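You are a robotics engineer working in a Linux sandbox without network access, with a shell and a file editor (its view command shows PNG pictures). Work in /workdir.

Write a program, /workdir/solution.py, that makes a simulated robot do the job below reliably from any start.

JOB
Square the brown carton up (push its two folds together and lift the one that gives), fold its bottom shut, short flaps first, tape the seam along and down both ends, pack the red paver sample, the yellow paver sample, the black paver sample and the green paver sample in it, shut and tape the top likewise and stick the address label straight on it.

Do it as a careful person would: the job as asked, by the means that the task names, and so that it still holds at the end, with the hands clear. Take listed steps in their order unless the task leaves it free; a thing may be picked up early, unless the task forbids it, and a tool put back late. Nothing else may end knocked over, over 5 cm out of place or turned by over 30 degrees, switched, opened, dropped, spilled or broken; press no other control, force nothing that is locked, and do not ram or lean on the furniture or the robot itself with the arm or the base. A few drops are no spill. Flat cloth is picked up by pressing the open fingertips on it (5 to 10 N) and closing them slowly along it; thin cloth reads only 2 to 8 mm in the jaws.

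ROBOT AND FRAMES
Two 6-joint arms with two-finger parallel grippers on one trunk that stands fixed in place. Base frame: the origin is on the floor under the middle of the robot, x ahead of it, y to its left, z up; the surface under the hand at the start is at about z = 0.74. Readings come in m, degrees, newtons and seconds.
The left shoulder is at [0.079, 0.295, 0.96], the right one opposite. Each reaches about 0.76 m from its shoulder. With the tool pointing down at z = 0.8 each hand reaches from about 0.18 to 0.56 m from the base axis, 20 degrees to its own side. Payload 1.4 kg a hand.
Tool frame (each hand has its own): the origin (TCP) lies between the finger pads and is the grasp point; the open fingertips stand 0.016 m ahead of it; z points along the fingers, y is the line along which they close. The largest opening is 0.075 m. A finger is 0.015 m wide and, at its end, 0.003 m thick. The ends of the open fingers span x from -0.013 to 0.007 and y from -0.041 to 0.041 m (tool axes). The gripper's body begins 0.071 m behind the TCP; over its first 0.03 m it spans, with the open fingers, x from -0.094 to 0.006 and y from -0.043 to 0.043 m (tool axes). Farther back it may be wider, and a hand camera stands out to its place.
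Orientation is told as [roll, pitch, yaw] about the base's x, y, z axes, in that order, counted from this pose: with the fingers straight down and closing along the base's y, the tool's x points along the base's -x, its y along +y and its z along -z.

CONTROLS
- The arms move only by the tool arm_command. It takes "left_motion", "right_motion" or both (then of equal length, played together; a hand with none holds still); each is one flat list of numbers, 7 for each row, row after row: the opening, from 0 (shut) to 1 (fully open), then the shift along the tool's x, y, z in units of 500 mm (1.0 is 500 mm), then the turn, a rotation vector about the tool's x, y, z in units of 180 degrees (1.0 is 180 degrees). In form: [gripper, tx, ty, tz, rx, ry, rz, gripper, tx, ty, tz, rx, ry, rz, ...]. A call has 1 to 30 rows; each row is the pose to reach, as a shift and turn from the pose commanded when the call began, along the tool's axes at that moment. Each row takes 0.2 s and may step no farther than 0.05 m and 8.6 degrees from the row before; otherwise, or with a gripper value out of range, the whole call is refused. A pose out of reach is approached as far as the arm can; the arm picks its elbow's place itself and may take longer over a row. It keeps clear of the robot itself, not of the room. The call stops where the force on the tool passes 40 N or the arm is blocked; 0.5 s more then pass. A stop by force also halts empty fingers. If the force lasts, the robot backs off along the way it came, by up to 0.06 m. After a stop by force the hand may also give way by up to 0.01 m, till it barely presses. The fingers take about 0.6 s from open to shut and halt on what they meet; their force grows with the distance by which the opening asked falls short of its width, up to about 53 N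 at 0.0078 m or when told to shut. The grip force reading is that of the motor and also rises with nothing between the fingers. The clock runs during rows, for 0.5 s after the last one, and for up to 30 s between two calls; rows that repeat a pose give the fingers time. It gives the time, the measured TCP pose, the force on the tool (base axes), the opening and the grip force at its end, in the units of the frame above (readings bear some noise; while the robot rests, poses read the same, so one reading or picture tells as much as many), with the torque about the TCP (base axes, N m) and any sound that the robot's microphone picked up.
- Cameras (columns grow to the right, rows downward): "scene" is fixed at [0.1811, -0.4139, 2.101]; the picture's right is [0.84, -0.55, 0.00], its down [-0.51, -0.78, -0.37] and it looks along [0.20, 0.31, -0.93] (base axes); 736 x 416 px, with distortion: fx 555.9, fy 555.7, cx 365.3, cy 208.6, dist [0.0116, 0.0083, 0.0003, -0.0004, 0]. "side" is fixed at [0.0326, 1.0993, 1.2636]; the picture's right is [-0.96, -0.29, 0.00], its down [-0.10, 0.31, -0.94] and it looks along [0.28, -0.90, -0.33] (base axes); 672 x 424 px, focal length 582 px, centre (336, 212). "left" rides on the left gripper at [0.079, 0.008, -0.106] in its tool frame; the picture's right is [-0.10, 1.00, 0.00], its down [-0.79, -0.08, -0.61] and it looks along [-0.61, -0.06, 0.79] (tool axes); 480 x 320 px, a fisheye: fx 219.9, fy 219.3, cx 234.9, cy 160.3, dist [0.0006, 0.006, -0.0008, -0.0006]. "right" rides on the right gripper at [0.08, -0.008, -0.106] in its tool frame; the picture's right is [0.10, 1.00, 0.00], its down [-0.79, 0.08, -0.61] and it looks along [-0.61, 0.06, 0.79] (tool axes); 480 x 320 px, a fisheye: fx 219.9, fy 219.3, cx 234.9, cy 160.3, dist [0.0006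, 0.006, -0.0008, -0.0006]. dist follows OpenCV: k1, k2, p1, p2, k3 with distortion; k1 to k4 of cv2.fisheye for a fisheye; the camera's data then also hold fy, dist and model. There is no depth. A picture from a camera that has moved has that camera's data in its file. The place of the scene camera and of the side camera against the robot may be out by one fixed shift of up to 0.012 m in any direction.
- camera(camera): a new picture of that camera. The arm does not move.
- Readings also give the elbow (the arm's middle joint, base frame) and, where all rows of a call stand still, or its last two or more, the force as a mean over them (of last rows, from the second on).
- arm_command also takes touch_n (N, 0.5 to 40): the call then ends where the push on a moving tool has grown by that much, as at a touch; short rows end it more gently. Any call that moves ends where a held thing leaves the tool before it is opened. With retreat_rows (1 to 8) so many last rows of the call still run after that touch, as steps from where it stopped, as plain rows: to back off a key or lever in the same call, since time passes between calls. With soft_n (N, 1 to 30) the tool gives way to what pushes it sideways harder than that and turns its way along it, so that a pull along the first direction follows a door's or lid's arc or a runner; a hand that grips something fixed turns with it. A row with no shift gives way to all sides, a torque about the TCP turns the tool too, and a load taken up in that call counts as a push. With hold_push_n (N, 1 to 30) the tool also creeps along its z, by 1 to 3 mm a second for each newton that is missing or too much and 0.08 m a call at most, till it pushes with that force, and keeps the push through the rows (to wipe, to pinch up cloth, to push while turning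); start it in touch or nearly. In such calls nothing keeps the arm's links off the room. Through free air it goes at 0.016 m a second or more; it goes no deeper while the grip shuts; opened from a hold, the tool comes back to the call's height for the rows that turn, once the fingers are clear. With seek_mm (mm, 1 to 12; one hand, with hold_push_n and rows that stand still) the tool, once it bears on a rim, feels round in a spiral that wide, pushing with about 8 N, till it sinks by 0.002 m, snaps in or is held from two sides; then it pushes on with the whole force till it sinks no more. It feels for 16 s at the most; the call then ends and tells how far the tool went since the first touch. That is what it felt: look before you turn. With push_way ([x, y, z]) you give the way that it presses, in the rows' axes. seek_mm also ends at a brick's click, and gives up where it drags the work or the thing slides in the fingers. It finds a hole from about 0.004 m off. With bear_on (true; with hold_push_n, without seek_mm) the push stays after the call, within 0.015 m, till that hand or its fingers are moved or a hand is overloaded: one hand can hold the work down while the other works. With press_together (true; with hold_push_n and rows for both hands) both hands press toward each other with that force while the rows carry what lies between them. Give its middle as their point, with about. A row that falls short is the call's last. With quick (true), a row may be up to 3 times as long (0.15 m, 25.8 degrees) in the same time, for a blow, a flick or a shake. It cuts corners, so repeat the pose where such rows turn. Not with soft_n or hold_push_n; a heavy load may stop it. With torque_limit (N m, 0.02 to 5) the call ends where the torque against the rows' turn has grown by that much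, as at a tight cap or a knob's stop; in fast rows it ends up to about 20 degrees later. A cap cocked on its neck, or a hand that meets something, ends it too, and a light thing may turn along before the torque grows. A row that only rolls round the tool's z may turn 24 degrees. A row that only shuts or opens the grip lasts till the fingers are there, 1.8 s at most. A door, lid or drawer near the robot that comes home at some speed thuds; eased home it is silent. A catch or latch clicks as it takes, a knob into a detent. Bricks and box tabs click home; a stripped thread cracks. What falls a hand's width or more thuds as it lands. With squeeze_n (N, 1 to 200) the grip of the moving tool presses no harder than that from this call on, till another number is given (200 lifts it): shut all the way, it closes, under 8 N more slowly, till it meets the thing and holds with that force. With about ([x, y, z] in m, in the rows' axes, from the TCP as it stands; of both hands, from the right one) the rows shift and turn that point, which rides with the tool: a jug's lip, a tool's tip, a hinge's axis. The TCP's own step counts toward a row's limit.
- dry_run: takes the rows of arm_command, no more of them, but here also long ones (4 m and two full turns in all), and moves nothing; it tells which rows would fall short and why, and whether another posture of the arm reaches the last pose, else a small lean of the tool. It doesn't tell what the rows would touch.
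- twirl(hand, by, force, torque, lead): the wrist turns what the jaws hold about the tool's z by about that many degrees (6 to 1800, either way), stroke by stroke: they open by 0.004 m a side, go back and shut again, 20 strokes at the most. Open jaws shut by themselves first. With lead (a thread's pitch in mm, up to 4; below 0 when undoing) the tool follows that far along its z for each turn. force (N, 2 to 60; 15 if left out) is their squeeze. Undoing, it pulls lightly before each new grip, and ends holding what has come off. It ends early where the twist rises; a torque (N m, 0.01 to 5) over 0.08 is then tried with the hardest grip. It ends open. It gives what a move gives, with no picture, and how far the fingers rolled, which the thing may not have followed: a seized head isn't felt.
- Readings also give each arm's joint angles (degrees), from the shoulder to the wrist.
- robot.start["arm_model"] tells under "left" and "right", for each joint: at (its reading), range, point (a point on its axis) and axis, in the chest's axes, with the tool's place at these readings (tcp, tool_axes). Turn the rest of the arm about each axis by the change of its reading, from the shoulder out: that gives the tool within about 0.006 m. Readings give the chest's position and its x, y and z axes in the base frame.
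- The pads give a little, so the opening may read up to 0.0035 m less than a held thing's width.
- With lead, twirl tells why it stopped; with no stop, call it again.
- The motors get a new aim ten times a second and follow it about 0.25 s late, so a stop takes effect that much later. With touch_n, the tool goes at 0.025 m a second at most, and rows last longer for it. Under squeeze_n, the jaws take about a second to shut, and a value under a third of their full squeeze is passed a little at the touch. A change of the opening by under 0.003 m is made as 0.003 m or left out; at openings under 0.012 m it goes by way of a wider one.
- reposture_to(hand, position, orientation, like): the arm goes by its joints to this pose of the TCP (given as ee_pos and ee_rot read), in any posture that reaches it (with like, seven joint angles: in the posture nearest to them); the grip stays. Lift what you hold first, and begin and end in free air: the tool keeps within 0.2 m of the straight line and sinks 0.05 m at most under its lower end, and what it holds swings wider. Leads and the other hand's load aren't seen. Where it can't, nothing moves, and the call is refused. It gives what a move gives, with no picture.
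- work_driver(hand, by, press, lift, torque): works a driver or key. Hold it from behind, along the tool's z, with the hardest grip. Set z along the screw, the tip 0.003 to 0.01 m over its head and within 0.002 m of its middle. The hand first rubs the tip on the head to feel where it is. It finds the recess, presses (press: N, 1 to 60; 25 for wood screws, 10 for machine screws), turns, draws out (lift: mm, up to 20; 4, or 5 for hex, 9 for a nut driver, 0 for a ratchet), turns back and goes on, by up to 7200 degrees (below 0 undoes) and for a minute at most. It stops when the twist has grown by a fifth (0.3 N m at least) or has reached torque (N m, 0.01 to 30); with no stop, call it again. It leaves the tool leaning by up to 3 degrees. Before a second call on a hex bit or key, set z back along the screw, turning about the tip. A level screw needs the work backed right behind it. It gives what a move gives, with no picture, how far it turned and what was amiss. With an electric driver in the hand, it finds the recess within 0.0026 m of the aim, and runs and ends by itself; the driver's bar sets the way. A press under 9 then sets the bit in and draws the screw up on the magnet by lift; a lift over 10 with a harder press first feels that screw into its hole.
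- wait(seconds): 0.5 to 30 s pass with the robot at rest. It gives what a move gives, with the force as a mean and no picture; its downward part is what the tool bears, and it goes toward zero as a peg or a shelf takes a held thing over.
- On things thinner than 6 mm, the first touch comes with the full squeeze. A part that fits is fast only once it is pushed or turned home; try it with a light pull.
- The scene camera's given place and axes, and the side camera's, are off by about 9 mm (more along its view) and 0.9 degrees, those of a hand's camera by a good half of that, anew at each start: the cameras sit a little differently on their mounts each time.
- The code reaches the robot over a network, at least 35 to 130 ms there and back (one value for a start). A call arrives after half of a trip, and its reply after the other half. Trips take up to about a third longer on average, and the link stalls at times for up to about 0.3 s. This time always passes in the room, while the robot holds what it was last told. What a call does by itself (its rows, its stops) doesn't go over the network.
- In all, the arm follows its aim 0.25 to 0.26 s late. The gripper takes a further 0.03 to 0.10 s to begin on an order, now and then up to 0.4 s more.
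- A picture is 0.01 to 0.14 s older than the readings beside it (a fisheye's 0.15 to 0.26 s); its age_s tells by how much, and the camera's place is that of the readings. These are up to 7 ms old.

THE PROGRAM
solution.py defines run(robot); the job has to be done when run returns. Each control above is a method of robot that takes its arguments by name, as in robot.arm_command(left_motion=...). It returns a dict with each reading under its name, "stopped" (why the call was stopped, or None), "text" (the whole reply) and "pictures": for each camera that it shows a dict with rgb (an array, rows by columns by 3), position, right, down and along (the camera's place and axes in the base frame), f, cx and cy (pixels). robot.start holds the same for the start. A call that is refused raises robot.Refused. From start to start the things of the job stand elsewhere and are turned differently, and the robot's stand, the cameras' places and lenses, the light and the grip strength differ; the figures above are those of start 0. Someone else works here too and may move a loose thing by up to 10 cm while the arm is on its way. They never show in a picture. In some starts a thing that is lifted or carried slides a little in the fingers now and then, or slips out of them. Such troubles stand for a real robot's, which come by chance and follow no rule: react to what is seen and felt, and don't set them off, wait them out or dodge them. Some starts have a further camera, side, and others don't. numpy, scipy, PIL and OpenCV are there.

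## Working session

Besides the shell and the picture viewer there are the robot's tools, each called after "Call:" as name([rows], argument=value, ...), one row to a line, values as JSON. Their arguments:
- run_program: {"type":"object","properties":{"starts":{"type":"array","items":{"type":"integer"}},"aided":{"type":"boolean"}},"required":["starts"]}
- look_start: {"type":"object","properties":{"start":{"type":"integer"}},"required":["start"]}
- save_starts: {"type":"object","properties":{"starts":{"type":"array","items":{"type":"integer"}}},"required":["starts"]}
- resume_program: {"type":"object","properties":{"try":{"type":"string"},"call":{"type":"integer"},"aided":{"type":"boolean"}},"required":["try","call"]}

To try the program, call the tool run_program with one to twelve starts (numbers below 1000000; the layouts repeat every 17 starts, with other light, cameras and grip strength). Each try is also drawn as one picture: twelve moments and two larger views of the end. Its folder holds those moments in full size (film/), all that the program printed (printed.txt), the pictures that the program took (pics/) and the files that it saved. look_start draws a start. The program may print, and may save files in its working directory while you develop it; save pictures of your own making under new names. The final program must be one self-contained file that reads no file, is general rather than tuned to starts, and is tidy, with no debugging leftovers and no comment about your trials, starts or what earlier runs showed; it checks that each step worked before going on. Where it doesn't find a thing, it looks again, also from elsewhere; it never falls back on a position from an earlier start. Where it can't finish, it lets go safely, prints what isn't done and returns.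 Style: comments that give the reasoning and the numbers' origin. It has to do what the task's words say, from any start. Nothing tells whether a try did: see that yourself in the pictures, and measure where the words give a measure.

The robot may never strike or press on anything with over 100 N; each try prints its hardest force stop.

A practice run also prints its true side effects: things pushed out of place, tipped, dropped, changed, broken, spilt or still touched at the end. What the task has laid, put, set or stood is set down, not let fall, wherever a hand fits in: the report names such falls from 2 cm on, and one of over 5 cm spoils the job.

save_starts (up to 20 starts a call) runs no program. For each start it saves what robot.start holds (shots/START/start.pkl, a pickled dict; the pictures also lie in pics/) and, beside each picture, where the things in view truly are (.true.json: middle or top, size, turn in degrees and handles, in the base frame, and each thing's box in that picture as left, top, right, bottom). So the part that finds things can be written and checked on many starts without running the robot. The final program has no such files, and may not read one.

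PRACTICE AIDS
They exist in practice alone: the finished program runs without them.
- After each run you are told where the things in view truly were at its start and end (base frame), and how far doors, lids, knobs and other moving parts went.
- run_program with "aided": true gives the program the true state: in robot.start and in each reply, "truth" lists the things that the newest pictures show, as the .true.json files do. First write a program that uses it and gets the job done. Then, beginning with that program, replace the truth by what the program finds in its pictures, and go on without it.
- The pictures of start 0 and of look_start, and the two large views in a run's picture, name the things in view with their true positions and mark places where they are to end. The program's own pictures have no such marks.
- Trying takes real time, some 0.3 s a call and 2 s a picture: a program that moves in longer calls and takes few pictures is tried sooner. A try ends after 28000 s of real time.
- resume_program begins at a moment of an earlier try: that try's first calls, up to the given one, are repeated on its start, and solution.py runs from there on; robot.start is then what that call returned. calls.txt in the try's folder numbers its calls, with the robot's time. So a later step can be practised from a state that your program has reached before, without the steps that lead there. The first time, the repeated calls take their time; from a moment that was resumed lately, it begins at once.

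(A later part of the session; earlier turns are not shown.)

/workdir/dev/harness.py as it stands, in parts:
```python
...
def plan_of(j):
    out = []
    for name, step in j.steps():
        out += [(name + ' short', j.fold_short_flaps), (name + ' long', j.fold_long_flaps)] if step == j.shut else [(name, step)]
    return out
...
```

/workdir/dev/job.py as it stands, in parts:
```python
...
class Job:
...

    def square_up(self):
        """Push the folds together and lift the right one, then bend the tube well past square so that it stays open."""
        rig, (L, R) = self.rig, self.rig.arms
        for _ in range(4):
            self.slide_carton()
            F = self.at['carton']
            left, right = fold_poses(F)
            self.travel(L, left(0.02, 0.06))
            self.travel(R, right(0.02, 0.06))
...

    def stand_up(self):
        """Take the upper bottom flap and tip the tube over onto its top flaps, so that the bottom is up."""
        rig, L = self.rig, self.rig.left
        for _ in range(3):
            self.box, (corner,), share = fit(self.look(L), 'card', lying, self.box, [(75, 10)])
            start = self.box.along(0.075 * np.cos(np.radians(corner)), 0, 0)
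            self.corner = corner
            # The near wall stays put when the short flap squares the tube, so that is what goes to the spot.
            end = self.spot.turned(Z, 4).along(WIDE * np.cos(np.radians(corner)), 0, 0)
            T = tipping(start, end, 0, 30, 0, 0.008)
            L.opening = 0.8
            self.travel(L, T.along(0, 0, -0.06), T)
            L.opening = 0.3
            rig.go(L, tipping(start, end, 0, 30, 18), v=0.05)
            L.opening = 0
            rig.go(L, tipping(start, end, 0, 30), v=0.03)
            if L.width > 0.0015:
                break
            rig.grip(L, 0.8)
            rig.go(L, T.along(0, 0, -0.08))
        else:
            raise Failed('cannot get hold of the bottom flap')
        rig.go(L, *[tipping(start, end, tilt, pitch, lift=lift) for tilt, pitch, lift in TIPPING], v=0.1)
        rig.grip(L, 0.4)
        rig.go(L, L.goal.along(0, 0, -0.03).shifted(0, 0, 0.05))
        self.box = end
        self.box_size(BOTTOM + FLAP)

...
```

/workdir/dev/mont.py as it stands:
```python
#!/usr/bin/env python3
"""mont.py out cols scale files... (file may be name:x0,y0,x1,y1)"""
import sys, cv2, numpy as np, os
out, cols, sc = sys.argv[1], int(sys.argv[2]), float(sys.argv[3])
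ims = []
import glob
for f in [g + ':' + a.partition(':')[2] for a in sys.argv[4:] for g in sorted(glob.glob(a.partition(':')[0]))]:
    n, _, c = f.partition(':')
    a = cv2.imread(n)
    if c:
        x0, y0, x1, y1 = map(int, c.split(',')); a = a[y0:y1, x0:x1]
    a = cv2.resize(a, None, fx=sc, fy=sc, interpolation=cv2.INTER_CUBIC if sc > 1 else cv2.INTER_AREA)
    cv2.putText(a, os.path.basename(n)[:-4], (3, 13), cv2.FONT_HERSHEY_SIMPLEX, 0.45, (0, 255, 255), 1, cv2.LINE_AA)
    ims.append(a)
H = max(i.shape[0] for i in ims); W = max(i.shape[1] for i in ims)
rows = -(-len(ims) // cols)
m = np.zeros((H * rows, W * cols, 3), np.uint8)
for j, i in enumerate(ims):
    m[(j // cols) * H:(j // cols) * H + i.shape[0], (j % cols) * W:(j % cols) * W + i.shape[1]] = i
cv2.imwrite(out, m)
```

```bash
cd /workdir/runs; grep -h "end real" 062*/log.txt | tr '\n' ' '; echo; sed -n '/STEP 2/,$p' 062_start35/log.txt | cut -c1-150 | head -24; echo; sed -n '/STEP 2/,$p' 062_start46/log.txt | cut -c1-150 | head -24
```

```text
[135|220] end real 568 [146|236] end real 562 [236|342] end real 950 [207|312] end real 812 [176|247] end real 659 [162|227] end real 654 [228|314] end real 782 [138|223] end real 514 [156|248] end real 590 [85|136] end real 337 [174|297] end real 707 [100|151] end real 365 
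[82|133] === STEP 2 square the carton up
[83|133]   SEE carton True (0.453 -0.181 -90) ('err', array([-7, -6]), 0, 'tilt', 0) share 0.99
[84|141] slide_carton:426 l e[-1  2  1] F[-2  2  1] w0.0  
[85|144] slide_carton:426 r e[0 0 0] F[-1  1  0] w0.0  
[88|144]   SEE carton True (0.453 -0.180 -90) ('err', array([-7, -5]), 0, 'tilt', 0) share 0.98
[89|149] slide_carton:429 l e[  5 -14  14] F[-1  1  2] w0.0 r e[-28  29  -2] F[-1  0  2] w0.0  
[90|151] slide_carton:430 l e[-5  2 -7] F[-1  0 -1] w0.0 r e[-2  3 -7] F[ 8 -4 -1] w0.0  
[91|151]   SEE carton True (0.448 -0.148 -91) ('err', array([-7, -5]), 0, 'tilt', 0) share 0.99
[92|153] slide_carton:426 l e[-2  2 -7] F[ 0 -1 -2] w0.0  
[93|155] slide_carton:426 r e[-2  4 -6] F[ 2  0 -2] w0.0  
[96|155]   SEE carton True (0.447 -0.148 -90) ('err', array([-8, -5]), 1, 'tilt', 0) share 0.98
[97|160] slide_carton:429 l e[  6 -16  20] F[-2  2  2] w0.0 r e[-28  33  -2] F[-2  2  2] w0.0  
[98|162] slide_carton:430 l e[-5  3 -8] F[-1  1 -2] w0.0 r e[ -4   4 -10] F[ 3 -2 -1] w0.0  
[99|162]   SEE carton True (0.444 -0.125 -92) ('err', array([-8, -6]), 0, 'tilt', 0) share 0.99
[100|165] slide_carton:426 l e[-1  6 -9] F[ 0  1 -2] w0.0  
[101|167] slide_carton:426 r e[-5  2 -6] F[ 0  0 -2] w0.0  
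[104|167]   SEE carton True (0.444 -0.125 -92) ('err', array([-8, -6]), 0, 'tilt', 0) share 0.97
[105|172] slide_carton:429 l e[ 10 -21  21] F[-1  1  2] w0.0 r e[-22  34  -1] F[-4  2  1] w0.0  
[106|174] slide_carton:430 l e[-3 -1 -5] F[ 3 -2  0] w0.0 r e[-3  3 -7] F[ 2 -1  0] w0.0  
[107|174]   SEE carton True (0.440 -0.102 -94) ('err', array([-7, -5]), 0, 'tilt', 0) share 1.00
[108|177] slide_carton:426 l e[-4  2 -8] F[ 0  0 -2] w0.0  
[109|179] slide_carton:426 r e[-4  1 -5] F[ 3 -1 -2] w0.0  
[112|179]   SEE carton True (0.440 -0.102 -93) ('err', array([-7, -5]), 1, 'tilt', 0) share 0.97
[114|187] slide_carton:429 l e[  6 -24  12] F[ 1 -2 -2] w0.0 r e[-35  29  -3] F[-6  1  3] w0.0  

[96|161] === STEP 2 square the carton up
[97|161]   SEE carton True (0.509 -0.065 -89) ('err', array([-1, 10]), 1, 'tilt', 0) share 1.00
[98|168] slide_carton:426 l e[-3 -4  2] F[-1  0  2] w0.0  
[99|172] slide_carton:426 r e[ -5   1 -10] F[ 3  0 -3] w0.0  
[102|172]   SEE carton True (0.509 -0.065 -89) ('err', array([-1, 10]), 1, 'tilt', 0) share 0.99
[103|176] slide_carton:429 l e[  2 -22   9] F[ 2 -1 -2] w0.0 r e[-14  27  -1] F[0 0 1] w0.0  
[104|179] slide_carton:430 l e[ 0  0 -1] F[1 0 0] w0.0 r e[ 1  2 -1] F[ 3 -1  0] w0.0  
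[105|179]   SEE carton True (0.499 -0.045 -90) ('err', array([-2, 10]), 0, 'tilt', 0) share 1.00
[106|181] slide_carton:426 l e[3 2 4] F[-2  0  1] w0.0  
[107|183] slide_carton:426 r e[-4  3 -6] F[-1  0 -1] w0.0  
[110|183]   SEE carton True (0.500 -0.044 -90) ('err', array([-1, 11]), 0, 'tilt', 0) share 0.99
[111|188] slide_carton:429 l e[ 11 -17   8] F[ 1  0 -1] w0.0 r e[-20  34  -1] F[-1  1  3] w0.0  
[112|190] slide_carton:430 l e[-2  0 -1] F[ 2 -1  0] w0.0 r e[-2  3 -3] F[ 1  0 -2] w0.0  
[113|190]   SEE carton True (0.480 -0.032 -87) ('err', array([-2,  8]), 1, 'tilt', 0) share 1.00
[114|192] slide_carton:426 l e[-1  2 -6] F[ 5  0 -2] w0.0  
[115|193] slide_carton:426 r e[-6  4 -7] F[-1  0 -1] w0.0  
[118|193]   SEE carton True (0.480 -0.031 -87) ('err', array([-2,  9]), 1, 'tilt', 0) share 0.99
[119|199] slide_carton:429 l e[  4 -17  13] F[-2  0  2] w0.0 r e[-25  38  -1] F[1 1 3] w0.0  
[120|201] slide_carton:430 l e[ 0 -1 -2] F[ 2  0 -1] w0.0 r e[ 0  3 -3] F[2 0 0] w0.0  
[121|201]   SEE carton True (0.478 -0.011 -89) ('err', array([-3, 10]), 1, 'tilt', 0) share 1.00
[122|203] slide_carton:426 l e[ 0  2 -7] F[ 3  0 -2] w0.0  
[123|204] slide_carton:426 r e[-5  1 -7] F[ 1  0 -2] w0.0  
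[126|204]   SEE carton True (0.479 -0.010 -89) ('err', array([-2, 11]), 1, 'tilt', 0) share 0.99
[127|210] slide_carton:429 l e[  2 -17  13] F[-5  2  2] w0.0 r e[-28  39  -1] F[-2  1  4] w0.0  
```

```bash
cd /workdir/runs; for s in 36 40 38 42 37; do echo "-- $s"; sed -n '/STEP 2/,/STEP 3/p' 062_start$s/log.txt | grep -E "square_up|FIT" | grep -v snap | cut -c1-190 | sed 's/w0.0//g; s/square_up//' | head -12; done; sed -n '446,452p' ../dev/job.py | cut -c1-60
```

```text
-- 36
[130|212] :441 l e[-2  2  0] F[-2  0  1]   
[132|214] :442 r e[ -2   2 -10] F[ 0  0 -2]   
[137|218] :451 l e[-1 -2  1] F[-1  1  2]  r e[  4 -11   2] F[ 0 -5  2]   
[139|221] :452 l e[ 0 -9  4] F[-3 21  6]  r e[-9 11 -8] F[  7 -24   0]   
[142|229] :453 l e[-1  1  1] F[1 0 3]  r e[-1  0  1] F[-1 -1  1]   
[144|233] :454 l e[-1  0  1] F[1 2 4]  r e[-1  1 -9] F[-1 -1 -2]   
[147|233]   FIT :455 guess (0.443 -0.168 -81) got (0.443 -0.166 -82) [34.] share 0.99 true (0.457 -0.225 -81) ([0.447, -0.162, 0.742], -82.0, 0) wall 31.7 bw=148 lw=32 rw=32 lbf=0 f
[148|239] :462 l e[-1  0  1] F[1 1 5]  r e[ 1 -5  1] F[-2 -3  6] w61.1  
[150|241] :463 l e[-3  0 -4] F[-1  0  0]  r e[ 0 -5  1] F[ 0 -2  6] w60.7  
[152|245] :464 r e[12 -1 27] F[-5 -5 13] w60.4  
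[154|249] :465 r e[-4  1 -2] F[-1  0 -1] w60.4  
[156|253] :468 r e[ 2 -2 -5] F[ 1 -1  0] w60.4  
-- 40
[90|141] :441 l e[ 1 -2  0] F[-3  1  1]   
[92|144] :442 r e[-5  4 -5] F[ 1 -1 -1]   
[97|147] :451 l e[ 2 -5  1] F[1 1 3]  r e[-2 -5  1] F[ 1 -4  2]   
[99|150] :452 l e[  4 -10   2] F[-2 21  6]  r e[-16  10  -8] F[  3 -24   0]   
[102|157] :453 l e[6 0 0] F[2 2 4]  r e[-1  6  9] F[-2 -1  2]   
[104|161] :454 l e[6 0 0] F[3 1 4]  r e[-4  5 -8] F[ 6 -2  1]   
[107|161]   FIT :455 guess (0.465 -0.162 -85) got (0.470 -0.159 -86) [34.] share 0.99 true (0.484 -0.222 -85) ([0.479, -0.158, 0.742], -85.0, 0) wall 32.0 bw=148 lw=32 rw=32 lbf=0 f
[108|167] :462 l e[6 0 0] F[2 2 5]  r e[0 0 2] F[-1 -2  7] w60.9  
[110|169] :463 l e[-1 -2 -8] F[ 0  1 -1]  r e[-1  1  1] F[-1 -1  5] w60.6  
[112|173] :464 r e[15  2 26] F[-6 -5 12] w60.3  
[114|177] :465 r e[-4  4 -7] F[ 1  1 -1] w60.3  
[116|181] :468 r e[-7 -3 -1] F[1 0 1] w60.3  
-- 38
[106|171] :441 l e[ 0  3 -2] F[-4  1  1]   
[108|174] :442 r e[ 1 -1  5] F[-4  0  1]   
[113|178] :451 l e[-1  1  0] F[-2  2  2]  r e[ 4 -1  1] F[ 1 -3  1]   
[115|180] :452 l e[-1 -5  3] F[-6 21  6]  r e[-8 13 -3] F[  9 -22   0]   
[118|188] :453 l e[-1  5 -1] F[-3  3  4]  r e[ 3 -5 12] F[ 1 -1  3]   
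[120|192] :454 l e[-1  5  0] F[-2  3  4]  r e[ 2 -1 -2] F[ 3 -1  0]   
[123|192]   FIT :455 guess (0.448 -0.119 -79) got (0.446 -0.114 -79) [29.] share 0.99 true (0.462 -0.175 -80) ([0.45, -0.11, 0.742], -80.0, 0) wall 27.5 bw=152 lw=28 rw=28 lbf=0 fbf
[124|198] :462 l e[-1  5  0] F[-3  3  4]  r e[ 2 -8  2] F[ 0 -1  5] w60.1  
[126|201] :463 l e[ 0  2 -2] F[-1 -1  0]  r e[-10  -6  -9] F[ 0 -1  2] w59.4  
[128|204] :464 r e[-8 -4 -4] F[-1  0  1] w59.4  
[130|209] :465 r e[-4 -2 -3] F[ 0  0 -1] w59.4  
[132|213] :468 r e[ 5  5 -3] F[1 1 0] w59.4  
-- 42
[136|214] :441 l e[0 2 0] F[-1  1  1]   
[138|216] :442 r e[ 3 -2  4] F[-2  1  0]   
[143|220] :451 l e[ 2 -5  4] F[-1  2  2]  r e[ 2 -1  1] F[-1 -3  1]   
[145|222] :452 l e[ 4 -9  6] F[-4 20  5]  r e[-8 12 -7] F[  5 -21  -1]   
[148|230] :453 l e[0 8 3] F[-1  7  6]  r e[ 38 -68  37] F[  2 -14   8]   
[150|234] :454 l e[-1 -2  4] F[0 0 2]  r e[-1  0 -5] F[1 0 0]   
[153|234]   FIT :455 guess (0.464 -0.088 -80) got (0.460 -0.082 -80) [3.] share 0.99 true (0.475 -0.166 -80) ([0.462, -0.092, 0.742], -80.0, 0) wall 2.0 bw=178 lw=2 rw=2 lbf=0 fbf=0
[154|236] :458 l e[-2 -1 -3] F[ 4 -1 -1]   
[157|238] :441 l e[-4  0 -4] F[ 4 -1 -1]   
[159|239] :442 r e[-5  3  0] F[-3  0 -1]   
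[164|243] :451 l e[ 4 -6  4] F[-2  1  2]  r e[ 2 -2  1] F[ 1 -4  0]   
[166|246] :452 l e[  1 -72  43] F[-3  2 -1]  r e[-60 126   2] F[2 0 0]   
-- 37
[115|209] :441 l e[ -4   3 -10] F[ 2 -1 -2]   
[117|211] :442 r e[1 1 6] F[-6  3  1]   
[122|215] :451 l e[ 3 -3  6] F[-1  1  2]  r e[ 3 -6  1] F[ 1 -3  1]   
[124|218] :452 l e[ 3 -9  9] F[-3 22  6]  r e[-6 10 -6] F[  6 -24   0]   
[127|226] :453 l e[2 6 6] F[1 6 6]  r e[ 38 -70  44] F[  1 -14   8]   
[129|230] :454 l e[ 1 -2  6] F[0 2 3]  r e[ 0  1 -6] F[ 3  0 -1]   
[132|230]   FIT :455 guess (0.448 -0.184 -81) got (0.445 -0.182 -81) [4.] share 0.99 true None ([0.455, -0.185, 0.742], -82.0, 0) wall 2.0 bw=178 lw=2 lbf=-0 fbf=0 rbf=0 Kbf=0 ltf=0
[133|232] :458 l e[-5  2 -5] F[ 0  1 -1]   
[136|233] :441 l e[-4  2 -1] F[-1  0  0]   
[138|235] :442 r e[-5  3 -2] F[-4  4  0]   
[143|239] :451 l e[ 2 -3  6] F[0 1 2]  r e[ 2 -7  1] F[ 2 -4  0]   
[145|242] :452 l e[ -4 -83  59] F[-4  3  0]  r e[-62 137   4] F[1 0 2]   
            left, right = fold_poses(F)

            def arc(corner, f=0):
                a = np.radians(corner)
                return right(-0.15 * (1 - np.cos(a)), 0.15 *
            rig.both((left(0.02), right(0.02)), (left(0), ri
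            rig.both((left(0, f=8), right(0, 0.018, 8)), (le
```

```bash
cd /workdir; ls runs/062_start38/ | grep -E "square|end02" | grep png | tr '\n' ' '; grep -E "snap square_up46|snap end02" runs/062_start38/log.txt | cut -c1-90;  grep -E "snap square_up46|snap end02" runs/062_start40/log.txt | cut -c1-90; python dev/mont.py v/a.png 4 2 "runs/062_start38/p*square_up4[56][234]_scene.png:260,60,480,280"; for s in 36 40; do sed -n '/STEP 3/,$p' runs/062_start$s/log.txt | sed 's/ fold_short_flaps/ S/; s/ fold_long_flaps/ L/; s/ stand_up/ U/; s/ltf=.*//; s/bw=[0-9]* //; s/rw=[0-9]* //' | grep -v "^  \|^[A-Za-z]" | cut -c1-200 > /tmp/l$s.txt; done; cat /tmp/l40.txt
```

```text
p107_square_up441_scene.png p109_square_up442_scene.png p114_square_up451_scene.png p116_square_up452_scene.png p119_square_up453_scene.png p121_square_up454_scene.png p125_square_up462_scene.png p127_square_up463_scene.png p129_square_up464_scene.png p131_square_up465_scene.png p133_square_up468_scene.png p134_end02_scene.png p135_end02_side.png [125|198]   snap square_up462 (0.455 -0.114 -78) bw=92 lw=88 rw=88 lbf=0 rbf=-0 Kbf=0 ltf=
[127|201]   snap square_up463 (0.438 -0.091 -79) bw=148 lw=32 rw=32 Kbf=-0 rbf=-0 lbf=0 Kt
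[129|204]   snap square_up464 (0.437 -0.084 -80) bw=159 lw=21 rw=21 Kbf=-0 fbf=0 lbf=0 rbf
[131|209]   snap square_up465 (0.437 -0.084 -80) bw=159 lw=21 rw=21 Kbf=-0 rbf=-0 lbf=0 Kt
[133|213]   snap square_up468 None bw=159 lw=21 lbf=0 fbf=0 ltf=0 ftf=1 Ktf=0
[135|213]   snap end02 None bw=159 lw=21 lbf=0 fbf=0 ltf=0 ftf=1 Ktf=0
[109|167]   snap square_up462 (0.481 -0.156 -84) bw=87 lw=93 rw=93 lbf=0 rbf=-0 Kbf=0 ltf=
[111|169]   snap square_up463 (0.480 -0.155 -85) bw=87 lw=93 rw=93 rbf=-0 Kbf=0 fbf=0 lbf=
[113|173]   snap square_up464 (0.487 -0.066 -82) bw=45 lw=135 rw=135 rbf=-0 Kbf=0 fbf=0 lb
[115|177]   snap square_up465 (0.482 -0.138 -83) bw=98 lw=82 rw=82 rbf=-0 Kbf=0 lbf=0 rtf=
[117|181]   snap square_up468 None bw=98 lw=82 lbf=0 Kbf=0 fbf=0 ltf=0 Ktf=0 ftf=0
[119|181]   snap end02 None bw=98 lw=82 lbf=0 Kbf=0 fbf=0 ltf=0 Ktf=0 ftf=0
[120|182] === STEP 3 stand it bottom up
[122|182]   FIT U:474 guess (0.465 -0.162 -85) got (0.473 -0.131 -83) [83.] share 0.99 true None ([0.48, -0.128, 0.742], -83.0, 0) wall 81.9 lw=82 lbf=0 Kbf=0 fbf=0 
[123|190] U:481 l e[ 5  0 -4] F[-1 -1  1] w60.3  
[124|190]   snap U481 (0.482 -0.142 -83) lw=79 Kbf=0 lbf=0 fbf=0 rbf=-0 Ktf=0 
[125|191] U:483 l e[  4  -2 -15] F[ 1  0 -2] w22.3  
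[126|191]   snap U483 (0.482 -0.143 -83) lw=78 Kbf=0 lbf=0 fbf=0 rbf=-0 Ktf=0 
[127|192] U:485 l e[12  0  3] F[2 0 0] w2.6  
[128|192]   snap U485 (0.478 -0.145 -85) lw=70 Kbf=-23 lbf=0 rbf=-0 fbf=0 Ktf=0 
[129|197] U:492 l e[ 4  6 -1] F[-1  1  1] w2.6  
[130|197]   snap U492 (0.440 -0.077 -48) lw=68 Kbf=0 lbf=0 fbf=0 rbf=-0 Ktf=-0 
[131|198] U:493 l e[ 3  5 -2] F[0 1 2] w29.6  
[132|198]   snap U493 (0.439 -0.079 -47) lw=68 Kbf=-6 lbf=0 fbf=0 rbf=-0 Ktf=-0 
[133|200] U:494 l e[ 7  3 -1] F[1 1 1] w29.6  
[134|200]   snap U494 (0.439 -0.079 -47) lw=68 Kbf=-6 lbf=0 fbf=0 rbf=-0 Ktf=-0 
[136|200]   snap end03 (0.439 -0.079 -47) lw=68 Kbf=-6 lbf=0 fbf=0 rbf=-0 Ktf=-0 
[137|201] checkpoint 04 call 137 real 552
[137|201] === STEP 4 fold the bottom shut short
[139|201]   FIT see_box:134 guess (0.432 -0.087 -48) got (0.431 -0.078 -47) [-6. 69.] share 0.98 true (0.439 -0.079 -47) ([0.367, -0.107, 0.864], -47.0, 90) wall 68.1 lw=68 Kbf=-6 lbf=0 fbf=0 rbf=-0 K
[140|204] S:512 l e[ 4 -1 -4] F[-1  0  1] w44.7  
[141|204]   snap S512 (0.439 -0.079 -47) lw=68 fbf=0 lbf=0 Kbf=-6 rbf=-0 ftf=2 
[142|205] S:513 l e[ 4 -2 -4] F[ 1 -1  2] w2.6  
[143|205]   snap S513 (0.435 -0.079 -46) lw=69 fbf=0 lbf=0 Kbf=-6 rbf=-0 ftf=2 
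[144|210] S:517 r e[-7  1  2] F[-2 -1  0] w0.0  
[145|210]   snap S517 (0.435 -0.079 -46) lw=69 rbf=-0 fbf=-0 lbf=0 Kbf=-6 ftf=2 
[146|214] S:518 r e[29  9 10] F[ 6 -1  6] w0.0  
[147|214]   snap S518 (0.409 -0.043 -46) lw=102 rbf=15 fbf=-1 lbf=0 Kbf=-6 rtf=-0 ftf=0
[148|217] S:519 r e[-3  0  3] F[ 0 -1  0] w0.0  
[149|217]   snap S519 (0.409 -0.046 -46) lw=101 rbf=3 fbf=-0 lbf=0 Kbf=-6 ftf=0 rtf=-0
[150|220] S:520 r e[ 9  1 12] F[ 0 -1 10] w0.0  
[151|220]   snap S520 (0.402 -0.041 -46) lw=108 rbf=10 fbf=-1 lbf=0 Kbf=-6 rtf=-0 ftf=0
[152|221] S:521 l e[ 3 -1 -4] F[ 1 -1  1] w22.6 r e[ 9  1 12] F[-1 -3 10] w0.0  
[153|221]   snap S521 (0.402 -0.041 -46) lw=108 rbf=10 fbf=-1 lbf=0 Kbf=-6 rtf=-0 ftf=0
[154|222] S:522 l e[  5  -1 -11] F[-3  0 -3] w22.6 r e[ 9  1 12] F[-1 -2 10] w0.0  
[155|222]   snap S522 (0.402 -0.041 -46) lw=108 rbf=10 fbf=-1 lbf=0 Kbf=-6 rtf=-0 ftf=0
[156|227] S:524 l e[ 1 -3 -7] F[-3 -1 -1] w0.0 r e[ 9  1 12] F[-1 -2  9] w0.0  
[157|227]   snap S524 (0.402 -0.041 -46) lw=108 lbf=0 rbf=10 fbf=-1 Kbf=-6 rtf=-0 
[158|227]   FIT see_box:134 guess (0.416 -0.055 -47) got (0.406 -0.050 -47) [-2. 90.] share 0.72 true (0.402 -0.041 -46) ([0.365, -0.109, 0.864], -46.0, 90) wall 107.6 lw=108 lbf=0 rbf=10 fbf=-1 Kbf=-
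[158|227] Traceback (most recent call last):

[162|227]   snap fail (0.402 -0.041 -46) lw=108 lbf=0 rbf=10 fbf=-1 Kbf=-6 rtf=-0 
[162|227] checkpoint crash call 162 real 654
[162|227] end real 654
```

View /workdir/v/a.png

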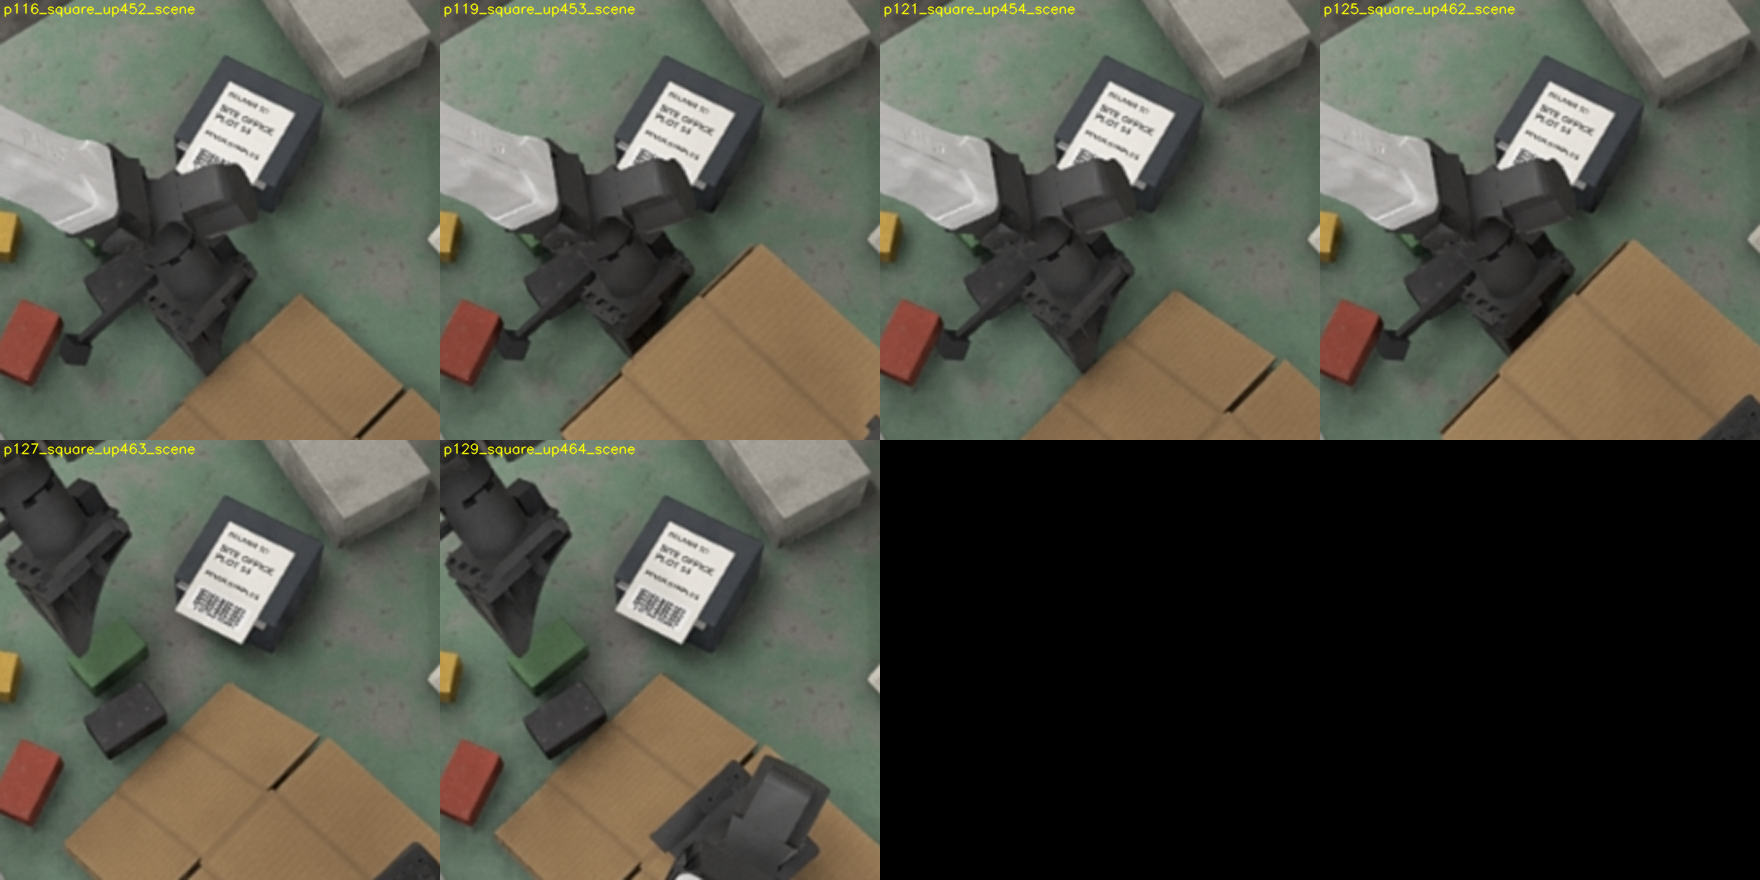

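```bash
cd /workdir; sed -n '/STEP 4/,$p' /tmp/l36.txt | sed 's/^\[[0-9]*|[0-9]*\] *//; s/fbf=-\?0 //; s/ [a-zA-Z]tf=[-0-9]*//g' | paste -sd' ' | sed 's/ \([SL]:[0-9]\)/\n\1/g; s/snap [SL][0-9]*/>/g; s/  */ /g' | cut -c1-260; sed -n '/STEP 1/,/STEP 2/p' runs/062_start48/log.txt | grep -v "^  " | cut -c1-130 | sed -n '1,200p' | grep -E "draw_in|SEE black|take:24" | head -40
```

```text
=== STEP 4 fold the bottom shut short FIT see_box:134 guess (0.410 -0.086 -48) got (0.406 -0.073 -48) [-6. 70.] share 0.98 true (0.410 -0.070 -48) ([0.34, -0.101, 0.864], -47.0, 90) wall 69.8 lw=70 Kbf=-5 lbf=0 rbf=-0 Kt
S:512 l e[-3 -3 -4] F[ 0 -1 1] w44.6 > (0.410 -0.070 -48) lw=70 lbf=-0 Kbf=-5 rbf=-0 
S:513 l e[-2 -2 -4] F[-1 0 1] w2.6 > (0.407 -0.071 -48) lw=70 lbf=-0 Kbf=-5 rbf=-0 
S:517 r e[-4 0 1] F[-2 0 0] w0.0 > (0.408 -0.071 -48) lw=70 rbf=-0 fbf=-1 lbf=-0 Kbf=-5 
S:518 r e[33 6 7] F[6 1 4] w0.0 > (0.386 -0.041 -47) lw=100 rbf=21 fbf=-1 lbf=-0 Kbf=-5
S:519 r e[-3 -5 1] F[-3 -3 -1] w0.0 > (0.388 -0.044 -47) lw=96 rbf=8 fbf=-1 lbf=-0 Kbf=-5 
S:520 r e[10 -1 11] F[ 3 2 13] w0.0 > (0.375 -0.035 -47) lw=109 rbf=12 fbf=-2 lbf=-0 Kbf=-5
S:521 l e[-3 -1 -4] F[-2 0 -1] w22.4 r e[10 -1 11] F[ 2 2 13] w0.0 > (0.375 -0.035 -47) lw=109 rbf=12 fbf=-2 lbf=-0 Kbf=-5
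S:522 l e[ -2 -1 -12] F[-1 0 -3] w22.4 r e[10 -1 11] F[ 3 1 12] w0.0 > (0.375 -0.035 -47) lw=109 rbf=12 fbf=-2 lbf=-0 Kbf=-5
S:524 l e[-1 -4 -5] F[ 0 -1 0] w0.0 r e[10 -1 11] F[ 3 3 12] w0.0 > (0.375 -0.035 -47) lw=109 rbf=12 lbf=-0 fbf=-2 Kbf=-5 FIT see_box:134 guess (0.392 -0.051 -48) got (0.385 -0.048 -48) [ 0. 90.] share 0.89 true (0.375 -0.035 -47) ([0.337, -0.102, 0.864], -47.
S:526 l e[-3 -6 19] F[-9 0 17] w0.0 r e[26 4 12] F[ 0 -3 6] w0.0 > (0.378 -0.045 -44) lw=98 lbf=70 rbf=15 fbf=-2 Kbf=-18 
S:528 l e[-1 -5 -7] F[ 0 0 -1] w0.0 r e[24 4 12] F[ 0 -2 7] w0.0 > (0.375 -0.046 -43) lw=98 rbf=15 lbf=36 fbf=-2 Kbf=-8 snap end04 (0.375 -0.046 -43) lw=98 rbf=15 lbf=36 fbf=-2 Kbf=-8 checkpoint 05 call 205 real 834 === STEP 5 fold the bottom shut long
L:534 l e[ 2 -3 -7] F[2 0 2] w34.0 r e[24 4 12] F[ 0 -2 8] w0.0 > (0.375 -0.046 -43) lw=98 rbf=15 lbf=36 fbf=-2 Kbf=-8 FIT see_box:134 guess (0.385 -0.048 -48) got (0.377 -0.052 -44) [-6. 90.] share 0.94 true (0.375 -0.046 -43) ([0.33, -0.109, 0.864], -43.0, 9
L:536 l e[-2 0 -3] F[-3 0 1] w34.0 r e[18 3 12] F[ 2 -1 9] w0.0 > (0.367 -0.043 -43) lw=104 rbf=14 lbf=39 fbf=-2 Kbf=-9 
L:537 l e[-2 1 -3] F[-2 1 0] w12.9 r e[18 3 12] F[1 0 9] w0.0 > (0.366 -0.044 -42) lw=103 rbf=14 lbf=38 fbf=-1 Kbf=-8 
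L:538 l e[ 3 -4 14] F[-7 0 12] w12.9 r e[18 3 12] F[ 1 -1 8] w0.0 > (0.368 -0.043 -43) lw=104 rbf=15 lbf=47 fbf=-2 Kbf=-13 
L:541 l e[ 4 21 10] F[-9 -7 25] w17.5 r e[20 16 13] F[1 2 7] w0.0 > (0.383 -0.028 -47) lw=109 rbf=15 lbf=50 fbf=-3 Kbf=-20 
L:544 l e[12 25 16] F[-8 -1 19] w15.5 r e[ 3 -6 -1] F[1 0 0] w0.0 > (0.390 -0.036 -49) lw=110 rbf=14 lbf=47 fbf=-2 Kbf=-19 
L:545 l e[39 35 40] F[-2 2 14] w15.2 > (0.406 -0.069 -57) lw=109 fbf=-2 lbf=47 rbf=12 Kbf=-18 
L:546 l e[34 24 41] F[-3 2 14] w14.9 r e[ 6 13 20] F[1 1 3] w0.0 > (0.390 -0.083 -63) lw=109 fbf=-1 lbf=46 rbf=11 Kbf=-17 
L:547 l e[34 23 40] F[-2 3 14] w14.9 r e[10 21 40] F[-1 -1 16] w0.0 > (0.390 -0.083 -63) lw=109 fbf=-1 lbf=46 rbf=11 Kbf=-17 
L:548 l e[29 14 35] F[ 0 0 11] w21.5 r e[ 7 15 20] F[0 1 8] w0.0 > (0.384 -0.083 -66) lw=112 rbf=6 lbf=48 Kbf=-21 ODD arm_command ['stopped: stopped in row 8 (left hand): the held thing left the tool; the commanded pose is now the measured one']
L:549 l e[ 7 -9 11] F[ 8 -4 -2] w18.5 r e[-12 20 20] F[-3 4 9] w0.0 > (0.303 -0.026 -77) lw=112 rbf=6 fbf=-1 lbf=43 Kbf=-18 
L:550 r e[-5 31 40] F[-3 4 22] w0.0 > (0.307 -0.022 -75) lw=113 rbf=6 lbf=43 Kbf=-18 Traceback (most recent call last): snap fail (0.307 -0.022 -75) lw=113 rbf=6 lbf=43 Kbf=-18 checkpoint crash call 236 real 950 end real 950
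[48|83] take:240 l e[ 2 -1  6] F[-1  1  2] w44.9  
[49|85] take:245 l e[-3  2 -8] F[ 3 -2 -3] w44.9  
[59|110] draw_in:311 r e[ -5   1 -12] F[ 2  1 -2] w0.0  
[61|110]   SEE black True (0.595 -0.092 92) ('err', array([-9,  0]), 0, 'tilt', 0) share 0.96
[62|116] draw_in:311 r e[-4  1 -5] F[ 2  0 -1] w0.0  
[64|116]   SEE black True (0.500 -0.099 0) ('err', array([-24,  15]), 89, 'tilt', 0) share 0.99
[69|125]   SEE black True (0.684 0.382 1) ('err', array([142, 191]), 32, 'tilt', 0) share 0.83
[72|130]   SEE black True (0.677 0.389 -11) ('err', array([135, 198]), 20, 'tilt', 0) share 0.97
[75|132]   SEE black True (0.673 0.414 -22) ('err', array([131, 223]), 9, 'tilt', 0) share 0.98
[78|134]   SEE black True (0.651 0.436 20) ('err', array([210, 136]), 54, 'tilt', 0) share 0.94
[81|136]   SEE black True (0.616 0.395 2) ('err', array([175,  95]), 36, 'tilt', 0) share 0.97
```

```bash
cd /workdir; sed -n '/STEP 1/,$p' runs/062_start50/log.txt | grep -v "^  " | cut -c1-110 | sed 's/tilt//; s/array//' | sed -n '12,34p'; ls runs/062_start50/*.png | sed -n '28,42p' | xargs -n1 basename | tr '\n' ' '; grep -h "SEE" runs/062*/log.txt | grep -v "^\[[0-9]|" | awk '{n=$3; s=$NF; if (s<0.9) print}' | cut -c1-120 | head -20
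```

```text
[47|86] take:245 l e[-2  1 -3] F[ 3  0 -3] w44.6  
[48|96] put:262 l e[-3  1 -4] F[ 0  0 -3] w44.6  
[49|98] put:263 l e[-2  0 -3] F[ 1  0 -3] w44.6  
[50|99] put:263 l e[-2  0 -2] F[ 1  0 -4] w44.6  
[51|101] put:264 l e[0 1 2] F[ 0  0 -1] w44.6  
[52|103] put:265 l e[3 2 4] F[0 1 2] w63.7  
[53|105] put:266 l e[0 1 1] F[ 0 -1  0] w63.7  
[55|105]   SEE red True (0.398 0.324 -178) ('err', ([4, 7]), 1, '', 0) share 0.92
[56|106] move_paver:324 r e[-1 -2 -2] F[0 0 1] w75.0  
[58|110] take:231 l e[1 0 3] F[0 1 1] w67.6  
[60|110]   SEE black True (0.498 0.065 132) ('err', ([ 11, -22]), 30, '', 0) share 0.77
[61|113] take:231 l e[-1  1  3] F[-4  2  0] w67.6  
[63|113]   SEE black True (0.491 0.090 92) ('err', ([4, 3]), -10, '', 0) share 0.90
[64|120] take:231 l e[-2  0  4] F[-6  4  0] w67.6  
[66|120]   SEE black True (0.489 0.087 92) ('err', ([2, 0]), -10, '', 0) share 0.88
[67|121] take:235 l e[ 2 -1 14] F[2 0 6] w67.4  
[68|123] take:236 l e[ 2 -1 14] F[ 1 -1  7] w67.4  
[69|124] take:236 l e[ 2  0 13] F[-1  0  8] w67.4  
[70|126] take:237 l e[ 3 -5 62] F[-9  4 23] w67.2  
[71|127] take:247 l e[ 0 -5 62] F[-8  2 22] w74.5  
[72|129] take:248 l e[-3  2  0] F[ 2 -1  2] w75.0  
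[74|129]   SEE black True (0.489 0.087 92) ('err', ([2, 0]), -10, '', 0) share 0.88
[75|131] take:231 l e[ 0 -1  4] F[-3  1  0] w68.1  
p060__left.png p062__scene.png p063__left.png p065__scene.png p066__left.png p073__scene.png p074__left.png p076__scene.png p077__left.png p084__scene.png p085__left.png p087__scene.png p088__left.png p095__scene.png p096__left.png [32|46]   SEE gun True (0.631 -0.554 8) ('err', array([-2, -2]), -2, 'tilt', 0) share 0.82
[38|70]   SEE yellow True (0.337 -0.011 96) ('err', array([-1,  2]), 0, 'tilt', 0) share 0.85
[52|94]   SEE yellow True (0.400 0.341 145) ('err', array([-1,  3]), 0, 'tilt', 0) share 0.85
[56|102]   SEE gun True (0.634 -0.549 10) ('err', array([2, 3]), 0, 'tilt', 0) share 0.87
[72|125]   SEE gun True (0.540 -0.546 40) ('err', array([0, 6]), 1, 'tilt', 0) share 0.88
[32|46]   SEE gun False False False share 0.68
[33|46]   SEE gun False False False share 0.55
[36|64]   SEE gun False False False share 0.55
[40|69]   SEE gun True (0.632 -0.598 11) ('err', array([-1,  3]), 1, 'tilt', 0) share 0.73
[40|69]   SEE black True (0.428 0.181 49) ('err', array([-6, -4]), -3, 'tilt', 0) share 0.85
[65|112]   SEE gun True (0.629 -0.602 11) ('err', array([-3,  0]), 1, 'tilt', 0) share 0.83
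[79|132]   SEE gun True (0.527 -0.618 24) ('err', array([-4,  0]), 1, 'tilt', 0) share 0.88
[32|47]   SEE gun True (0.648 -0.537 -4) None share 0.89
[32|47]   SEE yellow True (0.353 0.070 0) ('err', array([-3, -1]), -1, 'tilt', 0) share 0.89
[32|47]   SEE black True (0.612 -0.038 27) ('err', array([-2, -5]), -7, 'tilt', 0) share 0.85
[32|47]   SEE black True (0.293 0.277 70) ('err', array([-8,  5]), 3, 'tilt', 0) share 0.87
[38|73]   SEE green True (0.375 0.076 83) ('err', array([-8,  2]), -1, 'tilt', 0) share 0.86
[54|103]   SEE green True (0.403 0.300 -178) ('err', array([-5,  4]), 2, 'tilt', 0) share 0.83
[32|48]   SEE yellow True (0.311 0.252 134) ('err', array([-6, -4]), -2, 'tilt', 0) share 0.89
[32|48]   SEE green True (0.429 0.194 1) ('err', array([-7,  0]), -5, 'tilt', 0) share 0.84
```

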